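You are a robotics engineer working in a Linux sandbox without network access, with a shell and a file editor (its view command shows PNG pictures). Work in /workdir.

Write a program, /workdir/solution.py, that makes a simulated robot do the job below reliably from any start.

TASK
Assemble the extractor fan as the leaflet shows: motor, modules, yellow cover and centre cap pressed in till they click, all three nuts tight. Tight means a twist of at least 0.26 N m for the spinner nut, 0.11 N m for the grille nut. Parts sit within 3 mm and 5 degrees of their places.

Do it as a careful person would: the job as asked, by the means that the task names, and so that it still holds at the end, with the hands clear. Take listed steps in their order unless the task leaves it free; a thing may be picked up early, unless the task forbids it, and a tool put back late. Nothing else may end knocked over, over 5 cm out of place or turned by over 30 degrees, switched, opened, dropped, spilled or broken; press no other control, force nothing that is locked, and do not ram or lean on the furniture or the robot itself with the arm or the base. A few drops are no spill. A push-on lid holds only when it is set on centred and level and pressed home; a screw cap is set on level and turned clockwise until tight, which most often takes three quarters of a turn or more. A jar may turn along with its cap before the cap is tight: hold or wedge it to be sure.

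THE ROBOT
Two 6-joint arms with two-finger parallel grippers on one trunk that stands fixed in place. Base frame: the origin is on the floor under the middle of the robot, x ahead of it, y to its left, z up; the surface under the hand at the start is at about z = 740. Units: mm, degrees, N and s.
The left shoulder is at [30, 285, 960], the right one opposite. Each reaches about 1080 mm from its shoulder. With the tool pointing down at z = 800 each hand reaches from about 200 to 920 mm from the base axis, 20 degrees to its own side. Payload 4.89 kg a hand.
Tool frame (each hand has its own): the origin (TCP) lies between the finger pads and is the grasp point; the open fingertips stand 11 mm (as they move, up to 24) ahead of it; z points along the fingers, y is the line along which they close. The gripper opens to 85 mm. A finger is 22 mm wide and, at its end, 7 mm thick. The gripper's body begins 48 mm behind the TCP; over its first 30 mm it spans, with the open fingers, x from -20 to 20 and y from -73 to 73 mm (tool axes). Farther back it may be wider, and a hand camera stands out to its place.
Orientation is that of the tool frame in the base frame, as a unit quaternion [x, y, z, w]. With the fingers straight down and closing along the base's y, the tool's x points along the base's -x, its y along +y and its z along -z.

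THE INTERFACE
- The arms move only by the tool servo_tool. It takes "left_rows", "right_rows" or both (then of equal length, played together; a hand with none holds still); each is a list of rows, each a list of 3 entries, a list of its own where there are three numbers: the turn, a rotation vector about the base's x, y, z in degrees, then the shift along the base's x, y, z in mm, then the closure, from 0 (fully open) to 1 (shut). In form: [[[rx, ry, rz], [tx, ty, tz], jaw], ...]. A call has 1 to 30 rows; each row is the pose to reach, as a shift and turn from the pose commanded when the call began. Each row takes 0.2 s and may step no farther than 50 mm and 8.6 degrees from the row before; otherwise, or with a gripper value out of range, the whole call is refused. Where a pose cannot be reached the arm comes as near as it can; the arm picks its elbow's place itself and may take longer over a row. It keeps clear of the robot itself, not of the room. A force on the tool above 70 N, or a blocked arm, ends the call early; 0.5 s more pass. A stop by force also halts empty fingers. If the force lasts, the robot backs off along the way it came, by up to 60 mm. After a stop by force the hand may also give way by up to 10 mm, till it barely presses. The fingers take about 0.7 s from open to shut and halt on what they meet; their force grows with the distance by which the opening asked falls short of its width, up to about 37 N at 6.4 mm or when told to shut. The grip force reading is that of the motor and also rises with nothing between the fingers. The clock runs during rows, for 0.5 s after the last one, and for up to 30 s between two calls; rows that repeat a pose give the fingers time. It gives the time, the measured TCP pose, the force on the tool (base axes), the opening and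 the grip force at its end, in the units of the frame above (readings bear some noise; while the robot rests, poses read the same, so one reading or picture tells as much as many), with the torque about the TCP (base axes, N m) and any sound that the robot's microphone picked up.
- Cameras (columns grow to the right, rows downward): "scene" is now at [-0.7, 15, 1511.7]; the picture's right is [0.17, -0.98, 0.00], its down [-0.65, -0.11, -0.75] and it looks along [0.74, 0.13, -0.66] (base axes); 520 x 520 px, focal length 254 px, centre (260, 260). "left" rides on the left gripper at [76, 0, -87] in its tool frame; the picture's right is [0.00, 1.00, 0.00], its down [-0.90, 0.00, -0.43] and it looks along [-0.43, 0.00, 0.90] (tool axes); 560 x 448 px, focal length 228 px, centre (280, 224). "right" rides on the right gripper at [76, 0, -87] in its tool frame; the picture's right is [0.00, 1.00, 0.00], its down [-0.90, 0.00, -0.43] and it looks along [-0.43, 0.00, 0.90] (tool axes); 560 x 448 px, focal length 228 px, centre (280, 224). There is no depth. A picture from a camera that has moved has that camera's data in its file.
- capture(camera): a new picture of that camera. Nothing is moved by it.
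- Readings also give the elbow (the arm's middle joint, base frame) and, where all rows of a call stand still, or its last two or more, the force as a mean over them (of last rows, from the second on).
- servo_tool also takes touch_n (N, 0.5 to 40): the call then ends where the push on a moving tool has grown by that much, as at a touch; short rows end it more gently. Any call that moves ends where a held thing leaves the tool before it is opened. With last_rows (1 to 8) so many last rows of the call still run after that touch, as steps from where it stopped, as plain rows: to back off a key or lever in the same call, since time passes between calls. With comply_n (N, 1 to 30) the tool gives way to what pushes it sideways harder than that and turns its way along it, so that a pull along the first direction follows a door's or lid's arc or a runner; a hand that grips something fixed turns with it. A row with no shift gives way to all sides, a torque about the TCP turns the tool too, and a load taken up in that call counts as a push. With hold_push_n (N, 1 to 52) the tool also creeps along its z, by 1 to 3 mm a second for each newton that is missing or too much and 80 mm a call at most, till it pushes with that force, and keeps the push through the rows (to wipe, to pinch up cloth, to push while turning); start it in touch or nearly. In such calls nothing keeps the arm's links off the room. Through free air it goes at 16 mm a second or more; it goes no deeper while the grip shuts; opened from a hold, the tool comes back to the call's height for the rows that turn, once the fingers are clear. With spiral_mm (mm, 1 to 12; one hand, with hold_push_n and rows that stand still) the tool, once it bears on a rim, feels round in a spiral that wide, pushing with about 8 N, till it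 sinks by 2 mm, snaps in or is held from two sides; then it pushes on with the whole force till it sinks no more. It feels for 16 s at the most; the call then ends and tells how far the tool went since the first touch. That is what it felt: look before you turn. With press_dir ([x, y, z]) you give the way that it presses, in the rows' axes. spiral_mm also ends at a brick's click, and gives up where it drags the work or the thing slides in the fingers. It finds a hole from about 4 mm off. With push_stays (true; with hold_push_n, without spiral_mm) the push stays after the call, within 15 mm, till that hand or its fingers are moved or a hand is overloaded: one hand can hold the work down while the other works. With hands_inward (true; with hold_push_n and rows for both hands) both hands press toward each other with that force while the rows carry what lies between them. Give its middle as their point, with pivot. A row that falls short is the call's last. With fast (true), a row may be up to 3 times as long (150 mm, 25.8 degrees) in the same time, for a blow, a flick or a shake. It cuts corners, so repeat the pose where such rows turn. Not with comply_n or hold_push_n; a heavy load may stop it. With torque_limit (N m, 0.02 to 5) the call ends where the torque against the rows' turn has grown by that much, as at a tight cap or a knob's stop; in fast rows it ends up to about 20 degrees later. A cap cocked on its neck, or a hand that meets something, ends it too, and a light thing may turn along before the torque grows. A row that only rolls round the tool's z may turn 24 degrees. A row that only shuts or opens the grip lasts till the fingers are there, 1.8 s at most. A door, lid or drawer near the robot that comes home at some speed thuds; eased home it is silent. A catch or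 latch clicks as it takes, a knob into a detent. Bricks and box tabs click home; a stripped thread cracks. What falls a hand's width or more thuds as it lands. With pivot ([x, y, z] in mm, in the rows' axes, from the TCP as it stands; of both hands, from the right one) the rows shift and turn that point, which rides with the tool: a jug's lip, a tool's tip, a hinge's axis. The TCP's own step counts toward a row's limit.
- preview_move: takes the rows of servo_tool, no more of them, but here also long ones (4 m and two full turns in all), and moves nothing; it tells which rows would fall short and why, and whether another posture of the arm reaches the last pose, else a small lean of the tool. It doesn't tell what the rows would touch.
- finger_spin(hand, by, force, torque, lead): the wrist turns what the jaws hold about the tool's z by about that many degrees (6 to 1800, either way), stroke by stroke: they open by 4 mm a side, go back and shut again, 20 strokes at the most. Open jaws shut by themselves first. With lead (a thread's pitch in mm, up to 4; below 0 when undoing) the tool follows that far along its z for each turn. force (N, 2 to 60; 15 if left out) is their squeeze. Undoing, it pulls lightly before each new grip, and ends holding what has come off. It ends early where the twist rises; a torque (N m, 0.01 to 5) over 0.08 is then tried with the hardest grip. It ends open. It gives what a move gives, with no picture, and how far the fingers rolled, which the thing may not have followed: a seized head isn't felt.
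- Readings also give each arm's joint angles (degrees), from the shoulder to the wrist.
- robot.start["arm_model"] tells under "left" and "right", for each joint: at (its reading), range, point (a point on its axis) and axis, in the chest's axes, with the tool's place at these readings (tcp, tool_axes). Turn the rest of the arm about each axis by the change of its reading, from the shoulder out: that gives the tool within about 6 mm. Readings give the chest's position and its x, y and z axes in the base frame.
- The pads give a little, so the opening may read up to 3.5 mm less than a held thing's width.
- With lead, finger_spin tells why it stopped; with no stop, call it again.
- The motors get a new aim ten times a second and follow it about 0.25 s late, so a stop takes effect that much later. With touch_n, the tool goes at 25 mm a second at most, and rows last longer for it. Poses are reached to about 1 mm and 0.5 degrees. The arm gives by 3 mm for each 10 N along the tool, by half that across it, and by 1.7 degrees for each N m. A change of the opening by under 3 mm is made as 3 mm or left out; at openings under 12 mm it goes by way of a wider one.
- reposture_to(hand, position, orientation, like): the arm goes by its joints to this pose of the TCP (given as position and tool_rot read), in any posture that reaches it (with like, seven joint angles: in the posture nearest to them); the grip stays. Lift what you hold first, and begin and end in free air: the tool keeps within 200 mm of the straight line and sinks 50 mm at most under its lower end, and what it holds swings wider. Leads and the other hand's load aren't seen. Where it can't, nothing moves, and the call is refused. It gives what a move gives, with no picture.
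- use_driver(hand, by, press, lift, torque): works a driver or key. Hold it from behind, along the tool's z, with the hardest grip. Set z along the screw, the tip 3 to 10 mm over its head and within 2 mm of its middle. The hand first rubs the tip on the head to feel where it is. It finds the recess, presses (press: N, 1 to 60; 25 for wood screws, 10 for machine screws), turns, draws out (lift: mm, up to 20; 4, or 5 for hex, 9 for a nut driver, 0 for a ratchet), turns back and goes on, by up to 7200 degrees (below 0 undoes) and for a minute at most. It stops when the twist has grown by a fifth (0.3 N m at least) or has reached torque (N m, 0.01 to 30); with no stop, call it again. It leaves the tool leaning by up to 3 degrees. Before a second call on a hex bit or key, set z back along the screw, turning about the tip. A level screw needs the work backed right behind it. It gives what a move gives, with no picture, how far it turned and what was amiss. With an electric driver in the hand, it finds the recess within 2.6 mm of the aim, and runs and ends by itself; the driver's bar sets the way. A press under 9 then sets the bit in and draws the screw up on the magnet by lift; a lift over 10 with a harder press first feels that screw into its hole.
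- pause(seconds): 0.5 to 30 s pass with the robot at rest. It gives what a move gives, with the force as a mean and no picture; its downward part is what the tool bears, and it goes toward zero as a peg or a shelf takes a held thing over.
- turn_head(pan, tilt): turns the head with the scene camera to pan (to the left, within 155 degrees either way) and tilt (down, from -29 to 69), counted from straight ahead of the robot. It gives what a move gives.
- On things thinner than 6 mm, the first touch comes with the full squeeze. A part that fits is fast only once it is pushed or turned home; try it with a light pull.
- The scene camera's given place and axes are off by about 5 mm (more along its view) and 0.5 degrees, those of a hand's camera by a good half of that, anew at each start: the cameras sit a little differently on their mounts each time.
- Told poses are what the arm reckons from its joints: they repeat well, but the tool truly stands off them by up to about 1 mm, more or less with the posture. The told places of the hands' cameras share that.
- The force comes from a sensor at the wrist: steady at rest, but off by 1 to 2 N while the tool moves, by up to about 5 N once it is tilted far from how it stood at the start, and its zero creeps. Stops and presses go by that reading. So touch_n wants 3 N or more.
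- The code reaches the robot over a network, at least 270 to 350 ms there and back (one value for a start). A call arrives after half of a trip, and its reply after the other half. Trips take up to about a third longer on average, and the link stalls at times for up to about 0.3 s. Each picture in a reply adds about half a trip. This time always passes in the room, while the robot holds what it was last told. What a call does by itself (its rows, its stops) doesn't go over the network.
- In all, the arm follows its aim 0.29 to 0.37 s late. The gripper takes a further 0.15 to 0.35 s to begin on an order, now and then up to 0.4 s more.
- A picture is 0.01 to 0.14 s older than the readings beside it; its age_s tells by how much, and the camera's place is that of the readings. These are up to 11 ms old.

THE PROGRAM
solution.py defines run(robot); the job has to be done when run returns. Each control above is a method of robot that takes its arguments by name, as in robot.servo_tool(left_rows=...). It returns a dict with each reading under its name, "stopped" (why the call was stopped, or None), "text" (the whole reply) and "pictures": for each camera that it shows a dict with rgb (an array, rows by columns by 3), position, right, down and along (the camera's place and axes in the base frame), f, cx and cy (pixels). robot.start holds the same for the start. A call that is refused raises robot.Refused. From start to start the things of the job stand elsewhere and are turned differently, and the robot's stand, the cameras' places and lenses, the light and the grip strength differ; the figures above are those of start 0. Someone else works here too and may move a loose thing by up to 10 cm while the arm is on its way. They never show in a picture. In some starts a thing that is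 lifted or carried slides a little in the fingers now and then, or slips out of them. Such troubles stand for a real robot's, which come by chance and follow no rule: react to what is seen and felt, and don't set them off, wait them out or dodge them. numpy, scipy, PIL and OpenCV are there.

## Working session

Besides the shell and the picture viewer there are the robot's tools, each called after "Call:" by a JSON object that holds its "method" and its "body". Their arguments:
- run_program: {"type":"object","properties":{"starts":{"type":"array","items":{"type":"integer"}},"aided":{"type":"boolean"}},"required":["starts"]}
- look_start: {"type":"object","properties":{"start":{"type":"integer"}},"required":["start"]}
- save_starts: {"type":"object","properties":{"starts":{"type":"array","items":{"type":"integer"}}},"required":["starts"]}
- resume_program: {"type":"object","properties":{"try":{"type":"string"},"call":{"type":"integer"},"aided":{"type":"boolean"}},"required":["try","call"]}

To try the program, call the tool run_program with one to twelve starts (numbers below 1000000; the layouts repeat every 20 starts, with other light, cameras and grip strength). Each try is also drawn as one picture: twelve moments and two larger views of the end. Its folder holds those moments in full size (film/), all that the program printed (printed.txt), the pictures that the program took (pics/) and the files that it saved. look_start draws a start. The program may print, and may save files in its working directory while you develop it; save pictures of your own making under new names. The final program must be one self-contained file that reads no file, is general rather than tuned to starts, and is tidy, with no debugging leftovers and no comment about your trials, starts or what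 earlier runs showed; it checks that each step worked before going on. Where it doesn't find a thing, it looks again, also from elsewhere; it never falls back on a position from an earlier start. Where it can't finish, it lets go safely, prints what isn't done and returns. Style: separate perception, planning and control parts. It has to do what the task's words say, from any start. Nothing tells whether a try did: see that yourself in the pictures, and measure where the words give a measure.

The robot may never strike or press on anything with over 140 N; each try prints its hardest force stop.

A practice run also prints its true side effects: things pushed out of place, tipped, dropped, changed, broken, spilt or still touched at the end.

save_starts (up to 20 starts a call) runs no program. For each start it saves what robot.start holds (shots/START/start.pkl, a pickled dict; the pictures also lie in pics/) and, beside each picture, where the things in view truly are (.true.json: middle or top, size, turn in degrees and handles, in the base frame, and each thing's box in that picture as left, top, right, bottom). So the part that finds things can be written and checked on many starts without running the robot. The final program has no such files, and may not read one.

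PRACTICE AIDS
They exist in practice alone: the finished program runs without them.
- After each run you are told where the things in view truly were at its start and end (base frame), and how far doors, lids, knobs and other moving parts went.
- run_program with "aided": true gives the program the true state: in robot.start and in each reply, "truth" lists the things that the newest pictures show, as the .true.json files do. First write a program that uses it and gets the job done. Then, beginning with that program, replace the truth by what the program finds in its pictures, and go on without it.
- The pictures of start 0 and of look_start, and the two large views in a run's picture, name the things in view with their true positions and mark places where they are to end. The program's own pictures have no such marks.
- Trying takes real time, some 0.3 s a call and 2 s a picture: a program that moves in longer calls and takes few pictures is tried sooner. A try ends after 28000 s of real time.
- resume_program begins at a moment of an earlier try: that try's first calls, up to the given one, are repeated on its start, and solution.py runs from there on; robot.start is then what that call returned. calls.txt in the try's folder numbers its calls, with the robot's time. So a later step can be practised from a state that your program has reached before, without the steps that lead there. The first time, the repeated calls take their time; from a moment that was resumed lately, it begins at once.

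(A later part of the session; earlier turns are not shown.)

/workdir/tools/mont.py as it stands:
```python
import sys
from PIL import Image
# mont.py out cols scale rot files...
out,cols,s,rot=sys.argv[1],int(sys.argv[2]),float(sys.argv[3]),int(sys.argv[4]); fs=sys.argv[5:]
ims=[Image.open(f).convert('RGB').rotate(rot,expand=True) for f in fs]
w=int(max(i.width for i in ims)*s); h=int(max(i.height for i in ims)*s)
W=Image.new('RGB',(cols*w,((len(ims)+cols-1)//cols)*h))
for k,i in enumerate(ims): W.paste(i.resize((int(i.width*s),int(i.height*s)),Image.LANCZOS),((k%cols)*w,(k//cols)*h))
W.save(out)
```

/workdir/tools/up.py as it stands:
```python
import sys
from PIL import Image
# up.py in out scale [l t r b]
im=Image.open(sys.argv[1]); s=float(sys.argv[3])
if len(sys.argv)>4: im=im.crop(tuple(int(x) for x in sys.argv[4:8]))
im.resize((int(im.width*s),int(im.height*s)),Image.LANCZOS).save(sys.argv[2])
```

View /workdir/tmp/a.png

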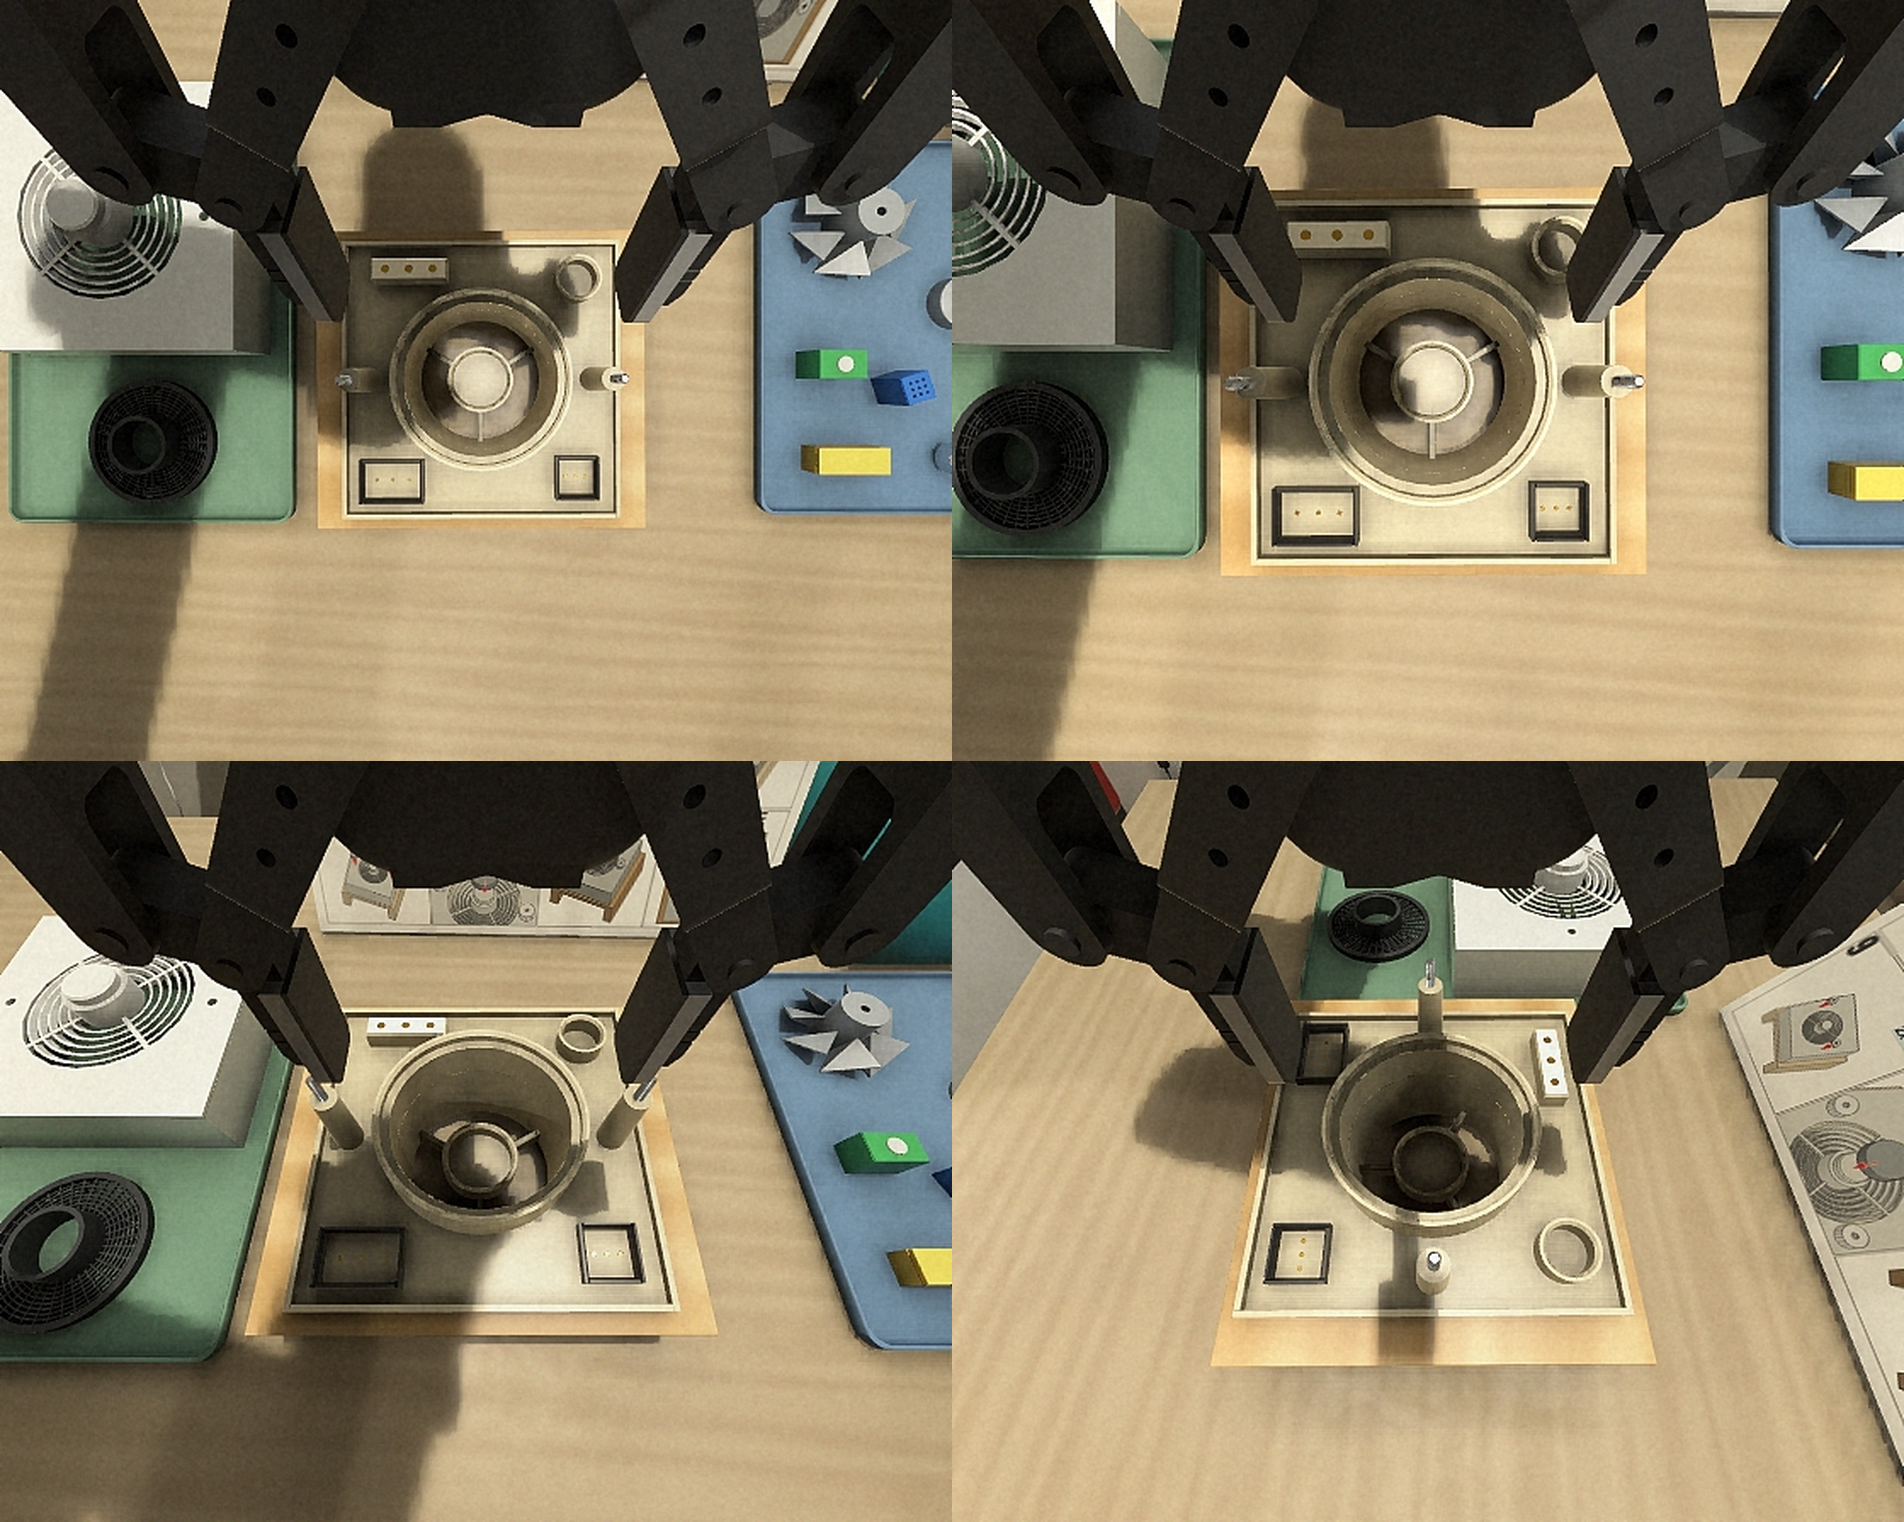

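View /workdir/tmp/b.png

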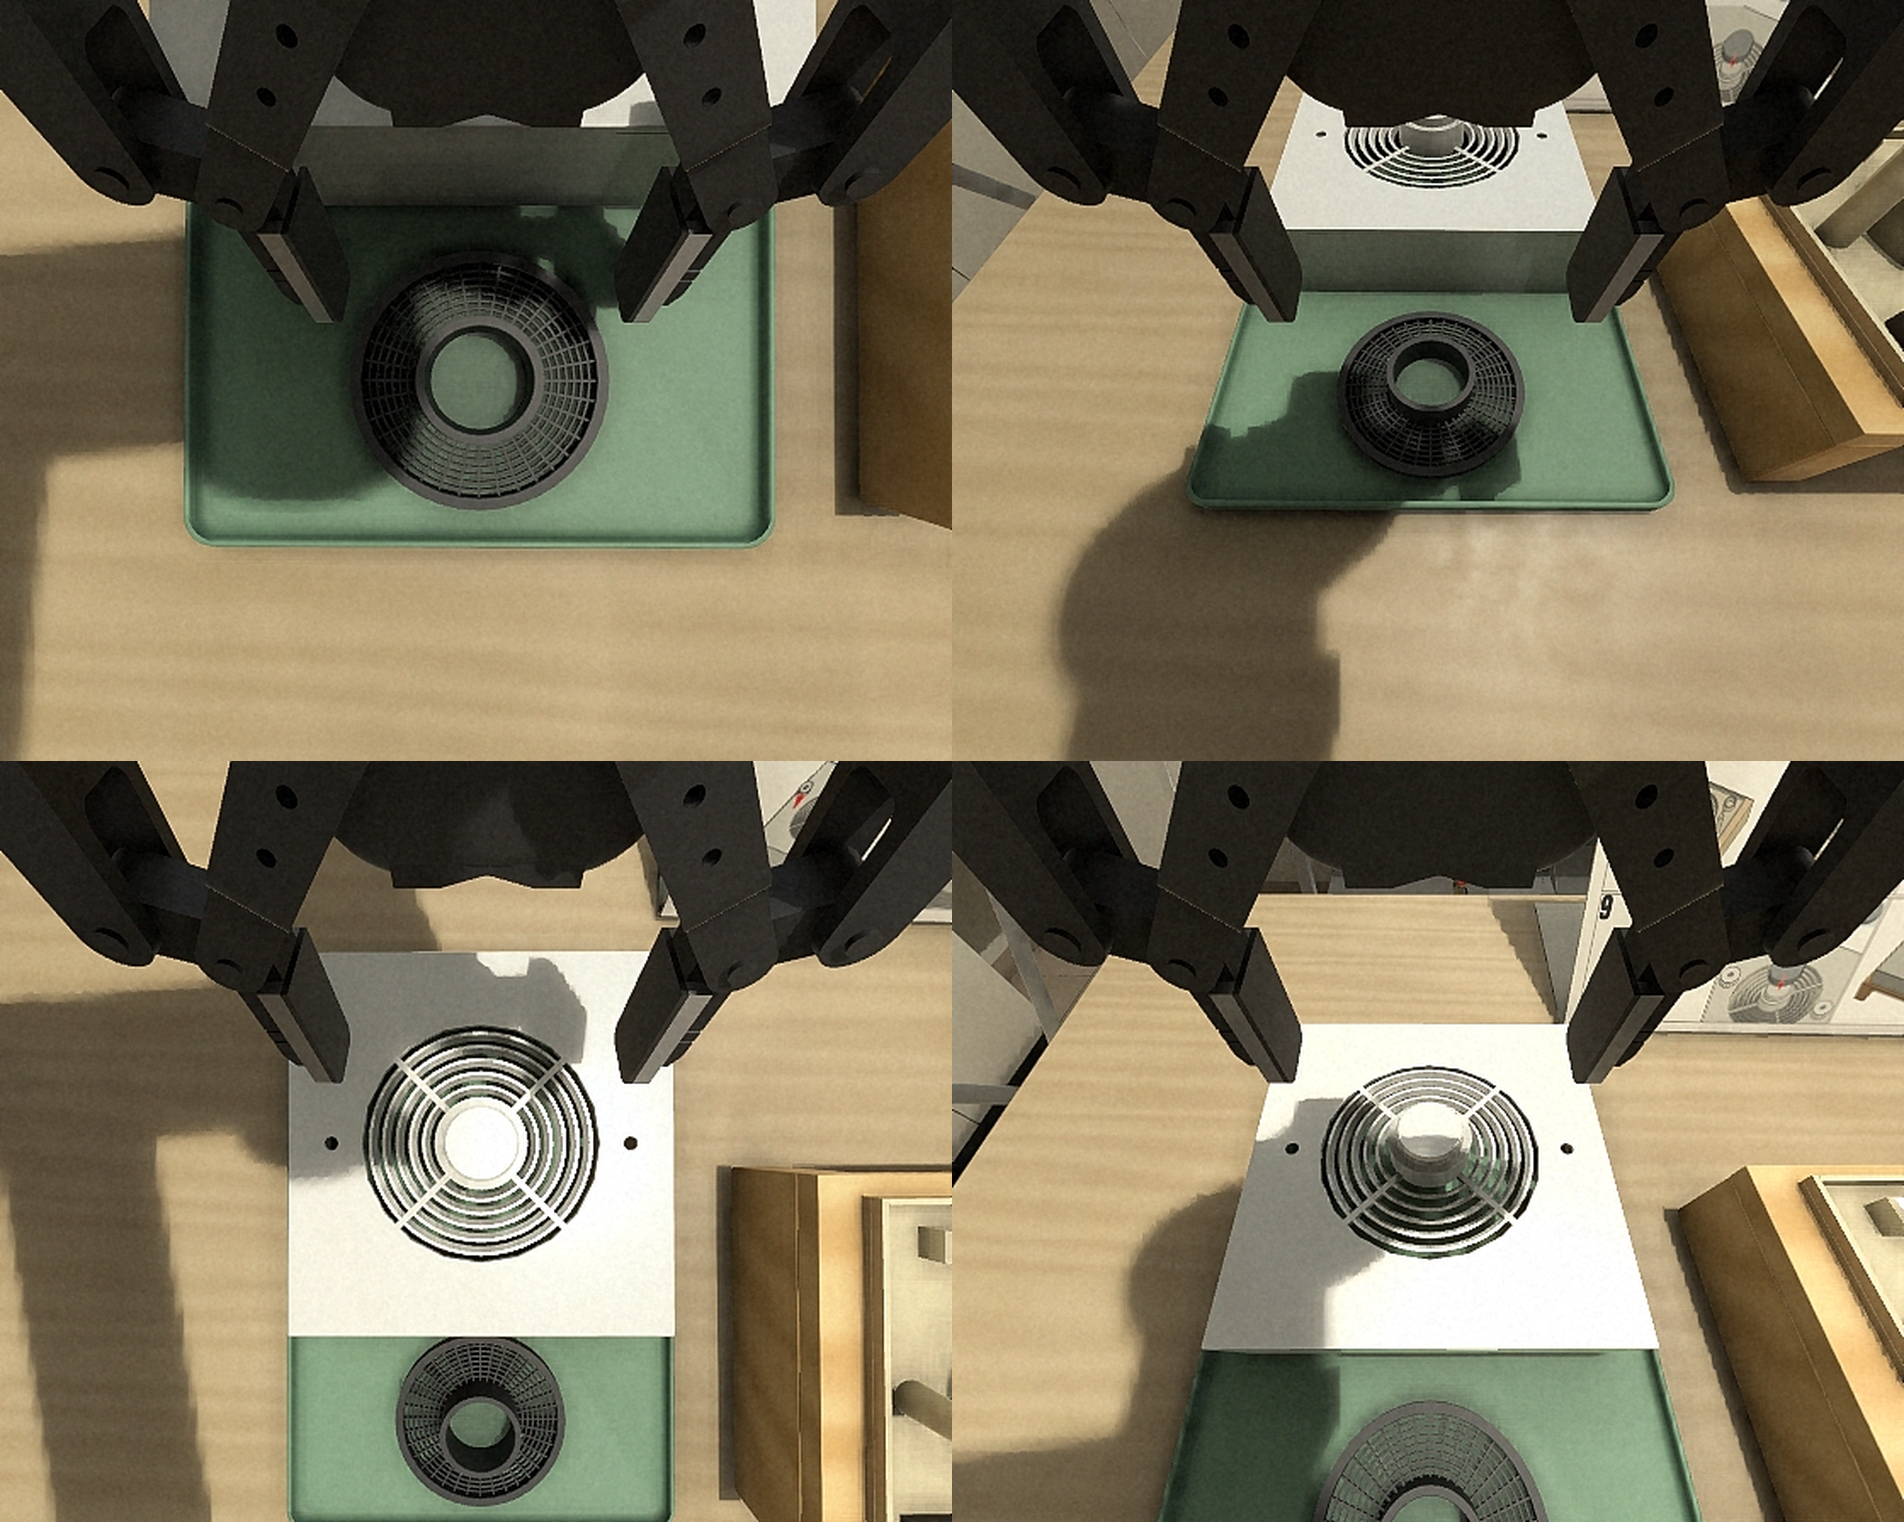

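View /workdir/tmp/c.png

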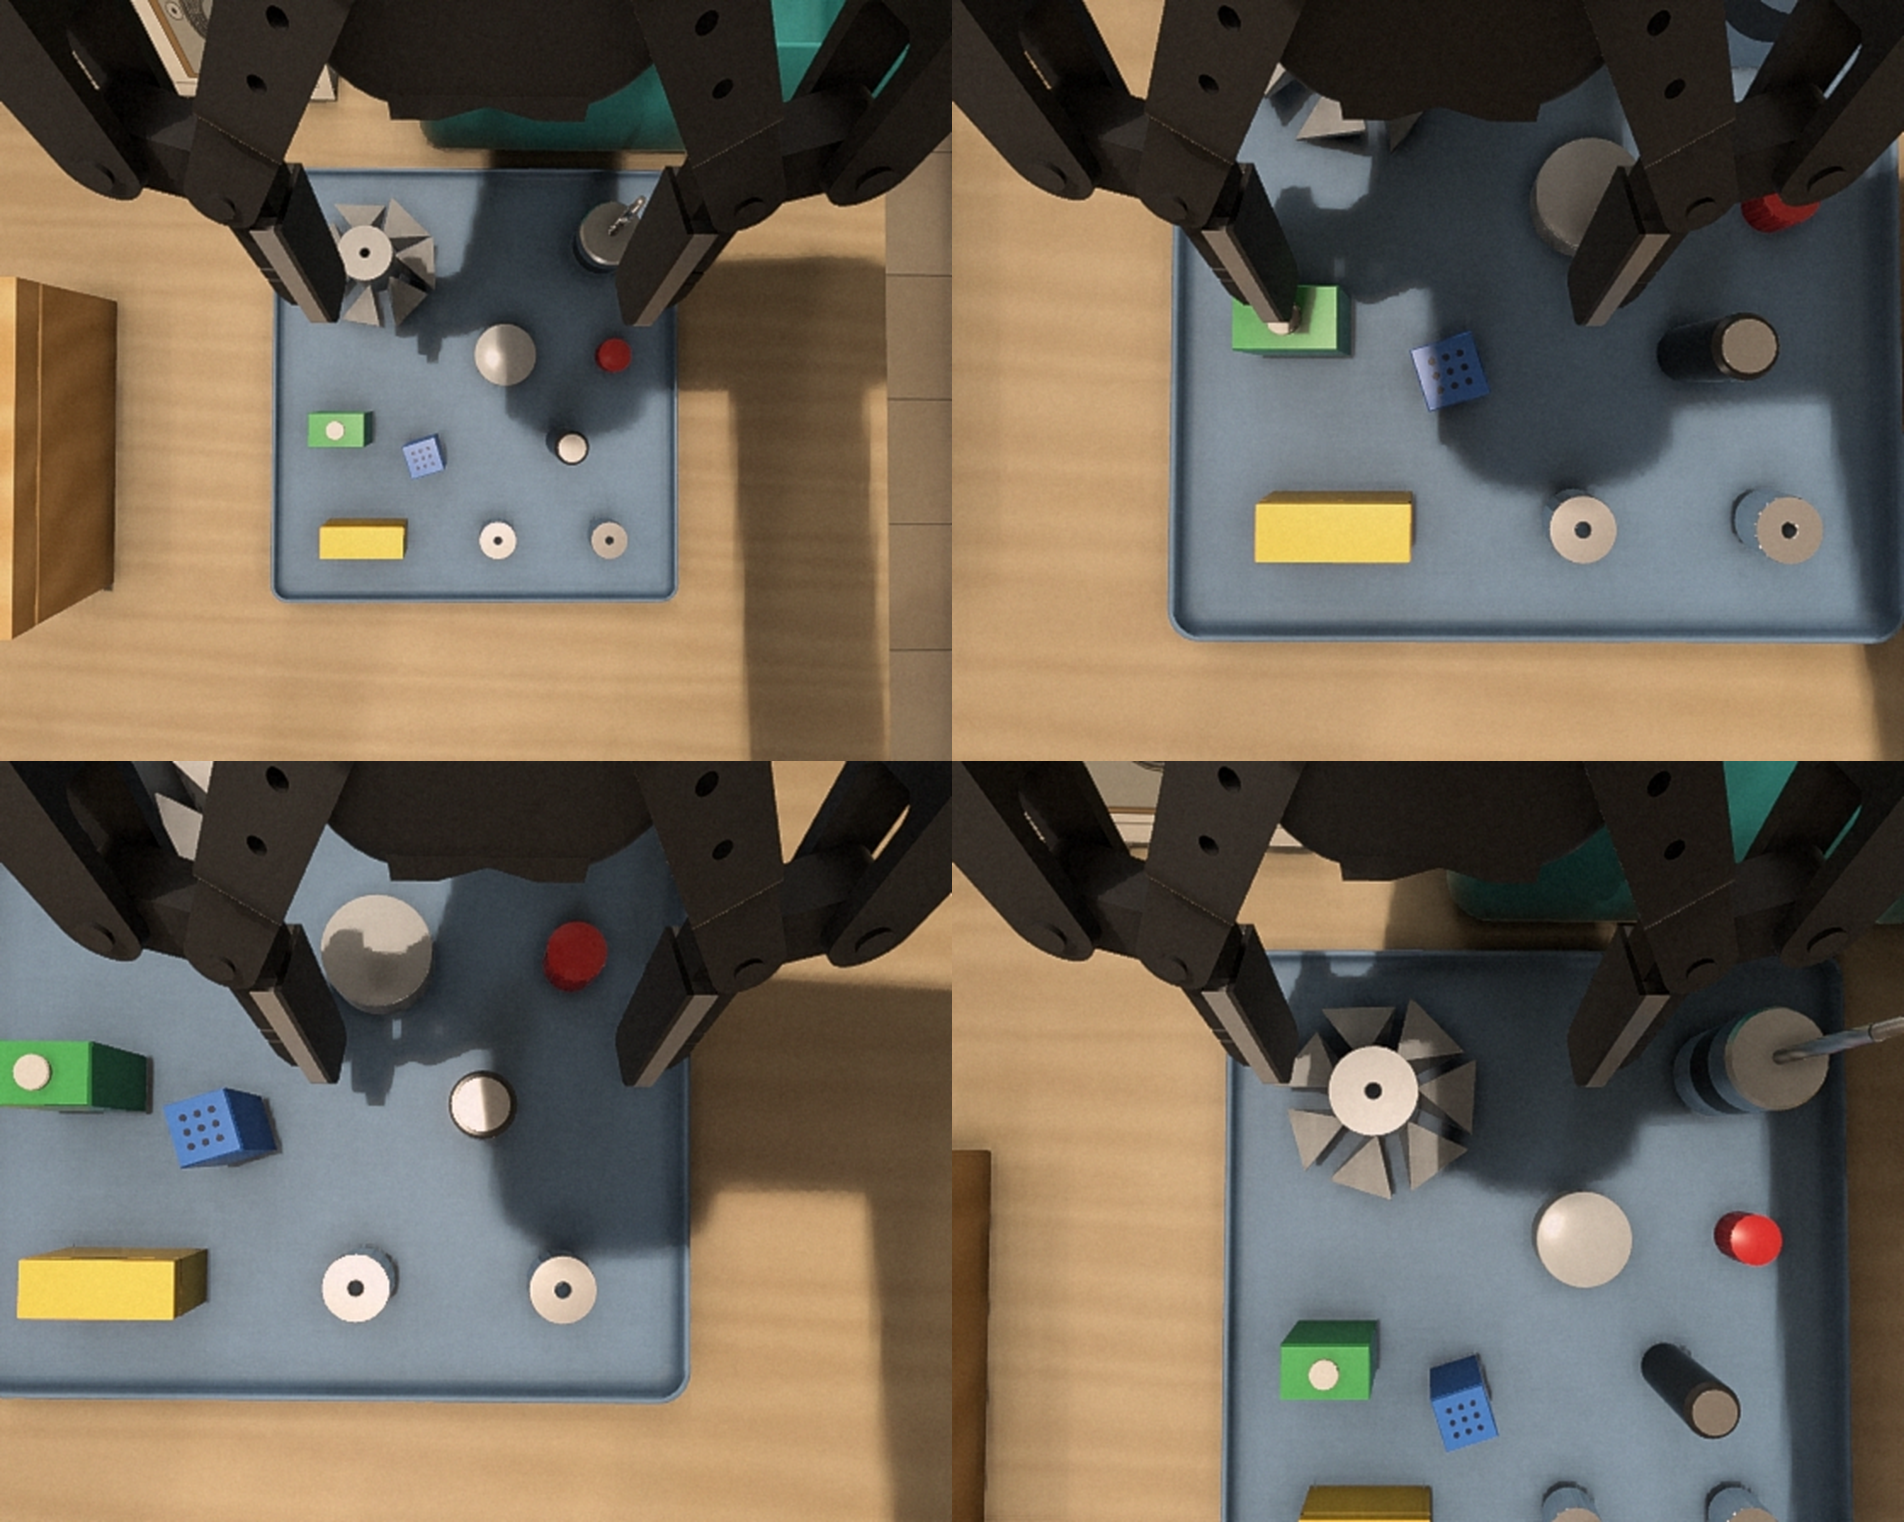

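View /workdir/tmp/d.png

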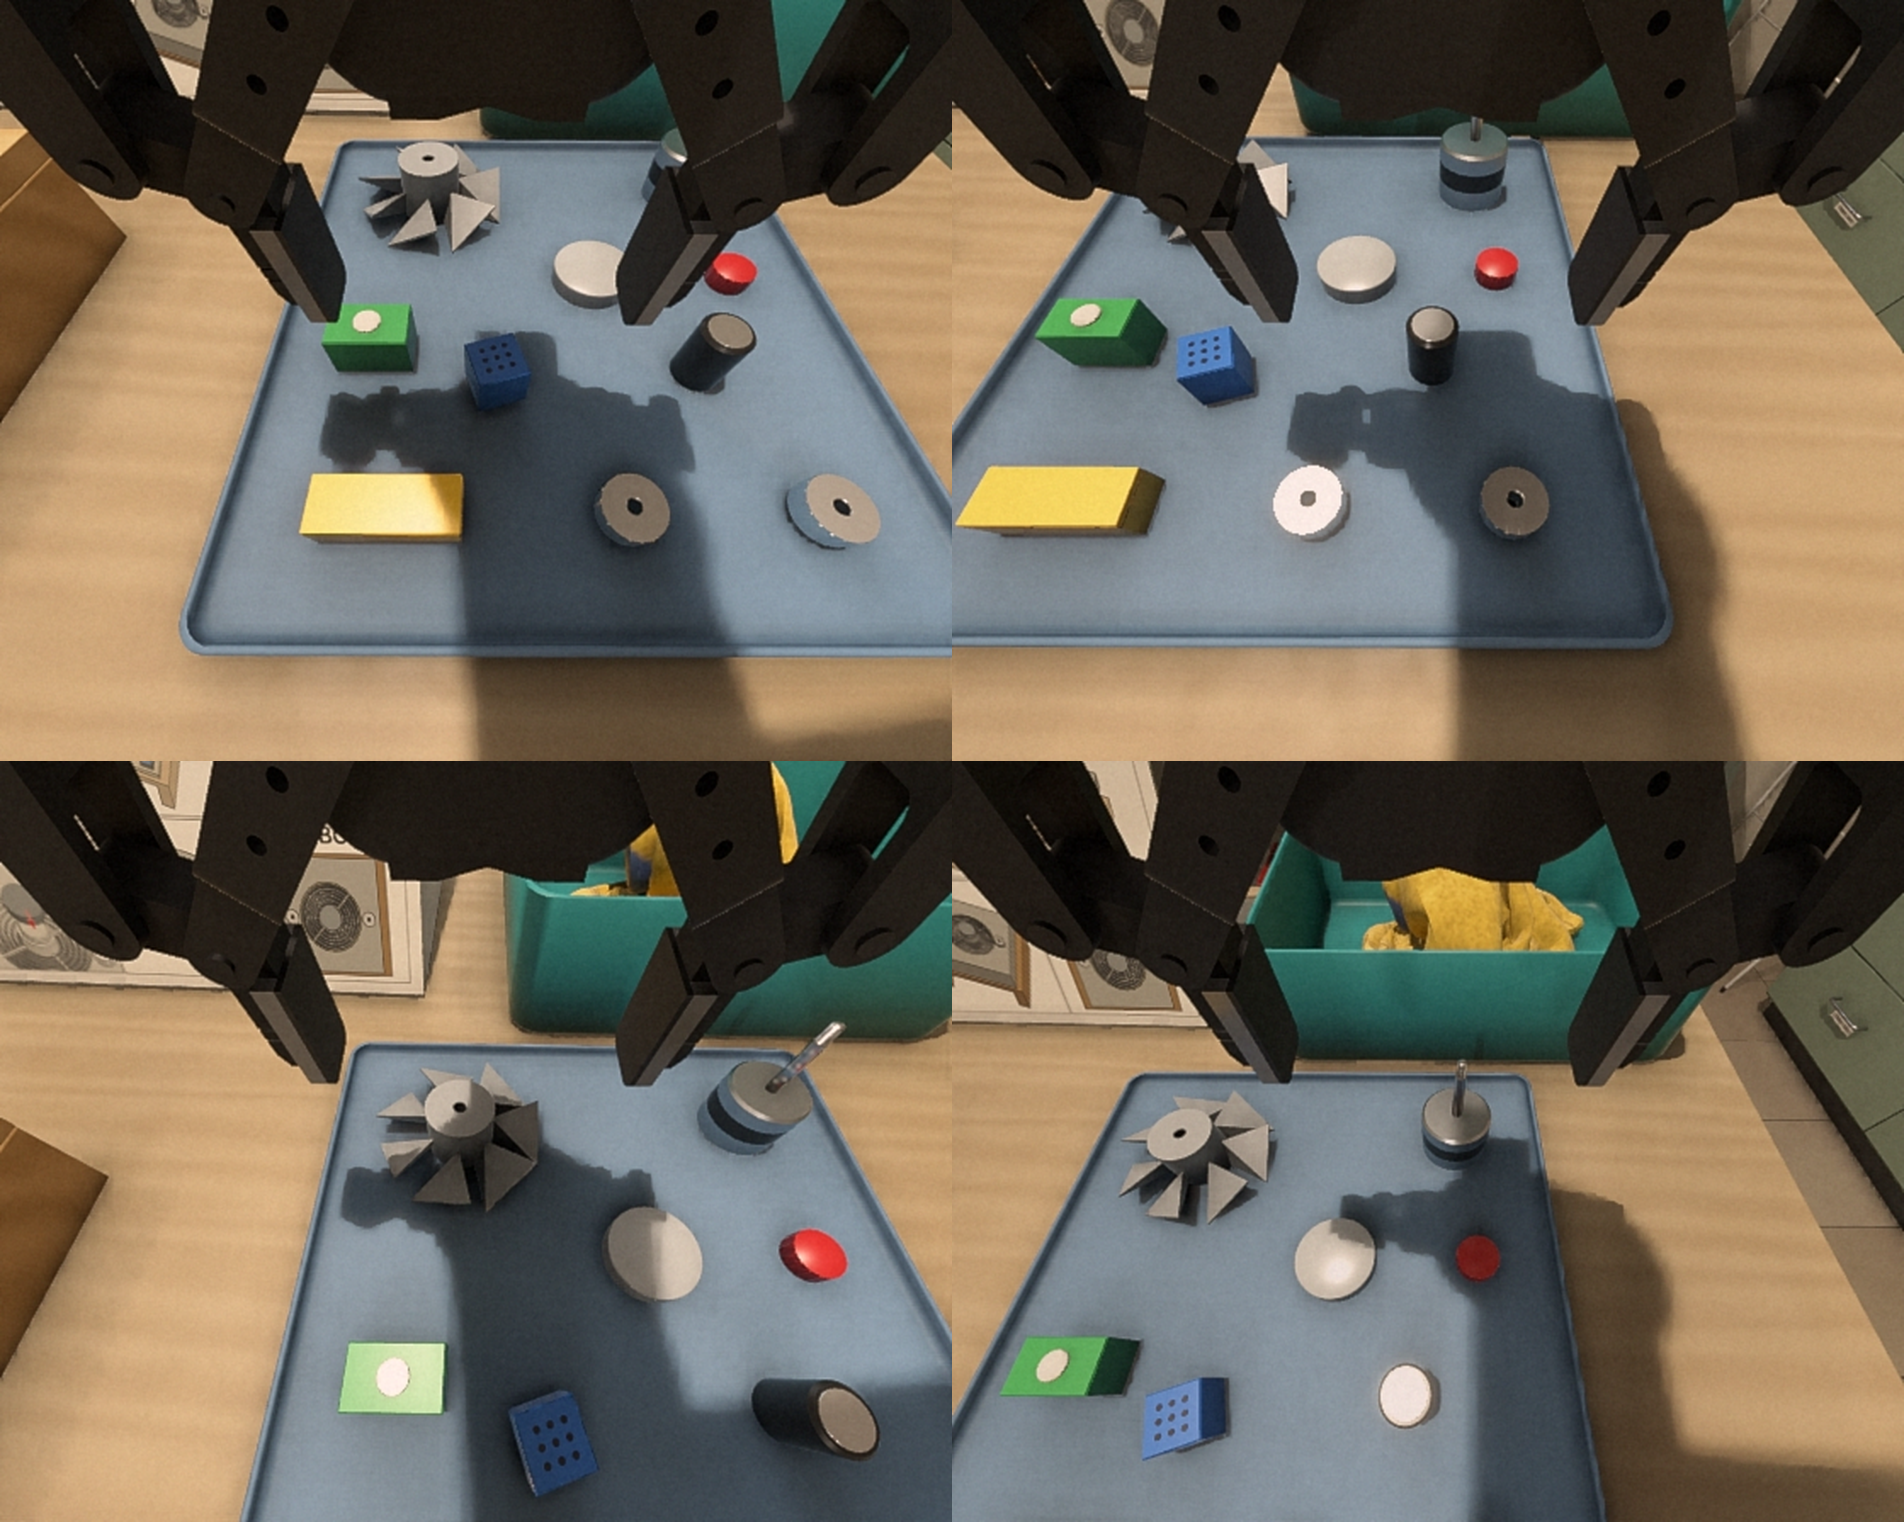

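```bash
cd /workdir
cat > tools/geo.py <<'E'
import numpy as np, pickle, cv2
from scipy.spatial.transform import Rotation as Rot
from scipy.optimize import least_squares
from scipy.ndimage import map_coordinates
class V:
    def __init__(s,f):
        d=pickle.load(open(f,'rb')); P=d['pic']; s.d=d
        s.rgb=P['rgb']; s.c=np.array(P['position']); s.R=np.array([P['right'],P['down'],P['along']]).T
        s.R=Rot.from_matrix(s.R).as_matrix()
        s.f=P['f']; s.cx=P['cx']; s.cy=P['cy']; s.im=cv2.GaussianBlur(s.rgb.astype(np.float32),(0,0),0.6)
    def pose(s,cal):
        return s.c+s.R@cal[:3], s.R@Rot.from_rotvec(cal[3:6],degrees=True).as_matrix()
    def proj(s,X,cal):
        c,R=s.pose(cal); Y=(X-c)@R
        x=Y[:,:2]/Y[:,2:]
        k=cal[7] if len(cal)>7 else 0; fs=1+(cal[6]/100 if len(cal)>6 else 0)
        x=x*(1+k/100*(x**2).sum(1,keepdims=True))
        return x*s.f*fs+[s.cx-0.5,s.cy-0.5]
    def ray(s,u,v,cal):
        c,R=s.pose(cal); return c,R@np.array([(u-s.cx+.5)/s.f,(v-s.cy+.5)/s.f,1])
def circle(x,y,z,r,n=48):
    a=np.arange(n)*2*np.pi/n
    return np.c_[x+r*np.cos(a),y+r*np.sin(a),np.full(n,z)],np.c_[-np.sin(a),np.cos(a),0*a]
def rect(x,y,z,w,h,n=12):
    t=(np.arange(n)+1)/(n+1)*2-1; o=np.ones(n)
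    P=np.r_[np.c_[t,o],np.c_[t,-o],np.c_[o,t],np.c_[-o,t]]*[w/2,h/2]+[x,y]
    T=np.r_[np.tile([1,0,0],(2*n,1)),np.tile([0,1,0],(2*n,1))]
    return np.c_[P,np.full(4*n,z)],T
def world(P,pose):
    a=np.radians(pose[2]); R=np.array([[np.cos(a),-np.sin(a),0],[np.sin(a),np.cos(a),0],[0,0,1]])
    return P@R.T+[pose[0],pose[1],0]
def search(v,uv,n,r):
    t=np.c_[-n[:,1],n[:,0]]; s=np.arange(-r-.5,r+.51,.25)
    prof=0
    for k in(-1,0,1):
        Q=uv[:,None]+n[:,None]*s[None,:,None]+t[:,None]*k
        prof=prof+cv2.remap(v.im,Q[...,0].astype(np.float32),Q[...,1].astype(np.float32),cv2.INTER_CUBIC)/3
    g=np.linalg.norm(prof[:,4:]-prof[:,:-4],axis=2); ss=s[2:-2]
    i=np.argmax(g*np.exp(-.5*(ss/r)**2),1); ok=(i>0)&(i<len(ss)-1); i=np.clip(i,1,len(ss)-2); j=np.arange(len(i))
    a,b,c=g[j,i-1],g[j,i],g[j,i+1]; ok&=(b>=a)&(b>=c)&(b>8)
    d=ss[i]+.25*np.clip(.5*(a-c)/(a-2*b+c-1e-9),-1,1)
    return d,ok,b
def draw(v,cal,feats,pose,scale=3,crop=None):
    im=cv2.resize(v.rgb,None,fx=scale,fy=scale,interpolation=cv2.INTER_CUBIC)
    for P,T in feats:
        for u in v.proj(world(P,pose),cal):
            if np.abs(u).max()<2000: cv2.circle(im,tuple(np.round(((u+.5)*scale-.5)*16).astype(int)),16,(255,0,255),-1,cv2.LINE_AA,4)
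    if crop: im=im[crop[1]*scale:crop[3]*scale,crop[0]*scale:crop[2]*scale]
    return im
def ortho(v,cal,pose,z,ext=115,res=.25):
    g=np.arange(-ext,ext,res)+res/2; X,Y=np.meshgrid(g,-g)
    uv=v.proj(world(np.c_[X.ravel(),Y.ravel(),np.full(X.size,z)],pose),cal).reshape(*X.shape,2).astype(np.float32)
    return cv2.remap(v.rgb,uv[...,0],uv[...,1],cv2.INTER_CUBIC)
E
python3 - <<'E'
import sys; sys.path.insert(0,'/workdir/tools')
from geo import *
from PIL import Image
vs=[V(f'/workdir/runs/003_start5/hous_{k}.pkl') for k in range(8)]
for v in vs: print(v.c,v.R[:,2].round(2))
cal=np.zeros(6); pose=(711,104,-90)
ims=[ortho(vs[k],cal,pose,806,115,.25) for k in (1,6)]
for im in ims:
    for t in range(-110,111,10):
        x=int((t+115)*4); cv2.line(im,(x,0),(x,8 if t%50 else 20),(255,0,0),1); cv2.line(im,(0,x),(8 if t%50 else 20,x),(255,0,0),1)
Image.fromarray(np.hstack(ims)).save('/workdir/tmp/a.png')
E
```

```text
[ 708.9  104.9 1060.9] [ 0.  0. -1.]
[ 710.1  104.4 1001. ] [ 0.  0. -1.]
[ 710.2  101.7 1000. ] [ 0.    0.01 -1.  ]
[742.6 100.4 999.8] [-0.01  0.01 -1.  ]
[ 616.   104.3 1001.2] [ 0.42  0.   -0.91]
[711.1   9.5 999.9] [ 0.    0.43 -0.9 ]
[711.1 200.8 999.6] [-0.   -0.43 -0.9 ]
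[ 793.1  151.6 1000.6] [-0.37 -0.21 -0.9 ]
```

View /workdir/tmp/a.png

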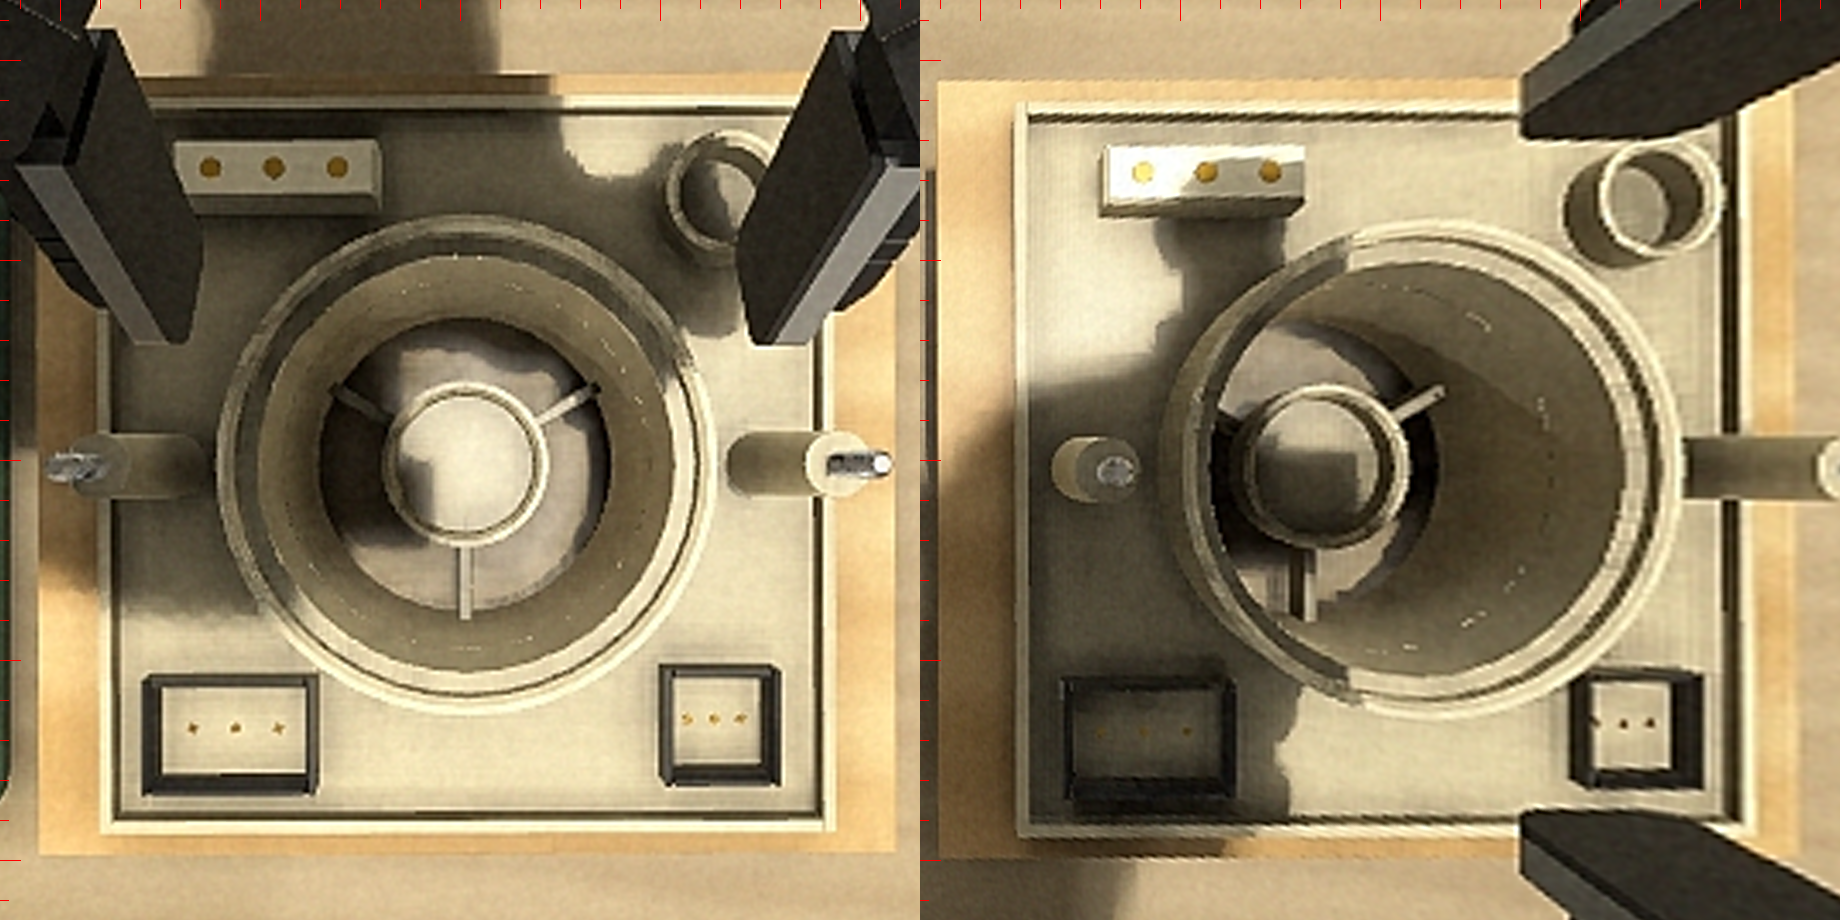

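```bash
cd /workdir; cat > tools/fith.py <<'E'
import sys; sys.path.insert(0,'/workdir/tools')
from geo import *
from PIL import Image
vs=[V(f'/workdir/runs/003_start5/hous_{k}.pkl') for k in range(8)]
st=np.stack([v.im.mean(2) for v in vs]); mask=(np.sort(st,0)[-2]<75).astype(np.uint8); mask[:235]=0; mask=cv2.dilate(mask,np.ones((9,9)))
par=dict(cx=0,cy=0,cz=0,rx=0,ry=0,rz=0,fs=0,k=0,X=711,Y=104,A=-90,
 fz=801,fw=220,fh=200, pz=809,pw=180, tx=-56,ty=-65,tz=812,tw=42,th=28, sx=62,sy=-63,sw=28,sh=28,
 dz=830,dr=54,iz=825,ir=47,cuz=774,cur=24,cui=21,bx=-45,by=68,bz=819,bw=46,bh=13,kx=62,ky=62,kz=819,kr=14,ki=11.5,px=74,piz=850,pir=7.5,stz=864,str=3)
def model(p):
    F=dict(frame=rect(0,0,p['fz'],p['fw'],p['fh'],30),plate=rect(0,0,p['pz'],p['pw'],p['pw'],30),
     timer=rect(p['tx'],p['ty'],p['tz'],p['tw'],p['th'],8),sens=rect(p['sx'],p['sy'],p['tz'],p['sw'],p['sh'],8),
     duct=circle(0,0,p['dz'],p['dr'],72),inner=circle(0,0,p['iz'],p['ir'],72),cup=circle(0,0,p['cuz'],p['cur']),cupi=circle(0,0,p['cuz'],p['cui']),
     block=rect(p['bx'],p['by'],p['bz'],p['bw'],p['bh'],8),cap=circle(p['kx'],p['ky'],p['kz'],p['kr'],32),capi=circle(p['kx'],p['ky'],p['kz'],p['ki'],32),
     p1=circle(p['px'],0,p['piz'],p['pir'],16),p2=circle(-p['px'],0,p['piz'],p['pir'],16))
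    return F
def stack(p):
    F=model(p); return np.vstack([f[0] for f in F.values()]),np.vstack([f[1] for f in F.values()]),np.concatenate([[k]*len(f[0]) for k,f in F.items()])
def cal(p): return np.array([p[k] for k in 'cx cy cz rx ry rz fs k'.split()],float)
def fit(free,r):
    P,T,lab=stack(par); pose=(par['X'],par['Y'],par['A']); obs=[]
    for v in vs:
        uv=v.proj(world(P,pose),cal(par)); t=v.proj(world(P+.1*T,pose),cal(par))-uv; t/=np.linalg.norm(t,axis=1,keepdims=True); n=np.c_[-t[:,1],t[:,0]]
        d,ok,b=search(v,uv,n,r); ij=np.clip(uv.round().astype(int),0,[559,447]); ok&=mask[ij[:,1],ij[:,0]]==0
        obs.append((ok,(uv+n*d[:,None])[ok],n[ok]))
    def res(x):
        p=dict(par,**dict(zip(free,x))); W=world(stack(p)[0],(p['X'],p['Y'],p['A']))
        return np.concatenate([((v.proj(W[ok],cal(p))-q)*n).sum(1) for v,(ok,q,n) in zip(vs,obs)])
    s=least_squares(res,[par[k] for k in free],loss='cauchy',f_scale=.3,max_nfev=15); par.update(zip(free,s.x))
    L=np.concatenate([lab[ok] for ok,q,n in obs])
    return {k:round(float(np.median(np.abs(s.fun[L==k]))),2) for k in dict.fromkeys(L)}
base='cx cy cz rx ry rz X Y A fz'.split()
for r in(4,3): fit(base,r)
allp=[k for k in par if k not in('fs','k','stz','str','fw','fh')]
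for r in(3,2.5,2,1.5,1.5): e=fit(allp,r)
print(e); print({k:round(float(v),2) for k,v in par.items()})
keep=dict(par)
ims=[draw(vs[k],cal(par),model(par).values(),(par['X'],par['Y'],par['A']),3,(130,80,430,370)) for k in(1,6)]
Image.fromarray(np.hstack(ims)).save('/workdir/tmp/a.png')
for r in(1.5,1.5): e=fit(allp+['fs','k'],r)
print(e); print({k:round(float(v),2) for k,v in par.items()})
E
time python3 tools/fith.py
```

```text
{np.str_('frame'): 0.13, np.str_('plate'): 0.22, np.str_('timer'): 0.24, np.str_('sens'): 0.11, np.str_('duct'): 0.11, np.str_('inner'): 0.18, np.str_('cup'): 0.1, np.str_('cupi'): 0.22, np.str_('block'): 0.1, np.str_('cap'): 0.22, np.str_('capi'): 0.22, np.str_('p1'): 0.16, np.str_('p2'): 0.23}
{'cx': 1.5, 'cy': 1.62, 'cz': -1.08, 'rx': 0.22, 'ry': 0.16, 'rz': 0.03, 'fs': 0.0, 'k': 0.0, 'X': 710.95, 'Y': 104.62, 'A': -89.81, 'fz': 801.98, 'fw': 220.0, 'fh': 200.0, 'pz': 805.07, 'pw': 180.04, 'tx': -57.5, 'ty': -65.61, 'tz': 812.61, 'tw': 43.24, 'th': 29.77, 'sx': 61.51, 'sy': -63.61, 'sw': 29.81, 'sh': 29.86, 'dz': 832.38, 'dr': 54.52, 'iz': 826.02, 'ir': 47.02, 'cuz': 778.42, 'cur': 23.85, 'cui': 19.45, 'bx': -45.02, 'by': 70.21, 'bz': 818.62, 'bw': 46.18, 'bh': 12.21, 'kx': 61.3, 'ky': 63.13, 'kz': 816.27, 'kr': 12.73, 'ki': 12.73, 'px': 73.06, 'piz': 848.49, 'pir': 6.46, 'stz': 864.0, 'str': 3.0}
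{np.str_('frame'): 0.11, np.str_('plate'): 0.21, np.str_('timer'): 0.21, np.str_('sens'): 0.1, np.str_('duct'): 0.11, np.str_('inner'): 0.18, np.str_('cup'): 0.1, np.str_('cupi'): 0.21, np.str_('block'): 0.11, np.str_('cap'): 0.22, np.str_('capi'): 0.22, np.str_('p1'): 0.16, np.str_('p2'): 0.2}
{'cx': 1.49, 'cy': 1.67, 'cz': -0.51, 'rx': 0.23, 'ry': 0.16, 'rz': 0.03, 'fs': -0.41, 'k': 0.17, 'X': 710.94, 'Y': 104.62, 'A': -89.81, 'fz': 802.16, 'fw': 220.0, 'fh': 200.0, 'pz': 805.11, 'pw': 180.18, 'tx': -57.57, 'ty': -65.64, 'tz': 812.64, 'tw': 43.33, 'th': 29.83, 'sx': 61.56, 'sy': -63.65, 'sw': 29.86, 'sh': 29.85, 'dz': 832.43, 'dr': 54.55, 'iz': 826.08, 'ir': 47.04, 'cuz': 778.36, 'cur': 23.89, 'cui': 19.48, 'bx': -45.06, 'by': 70.26, 'bz': 818.65, 'bw': 46.18, 'bh': 12.26, 'kx': 61.34, 'ky': 63.16, 'kz': 816.33, 'kr': 12.73, 'ki': 12.73, 'px': 73.09, 'piz': 848.54, 'pir': 6.45, 'stz': 864.0, 'str': 3.0}
real	0m11.242s
user	0m17.849s
sys	0m0.279s
```

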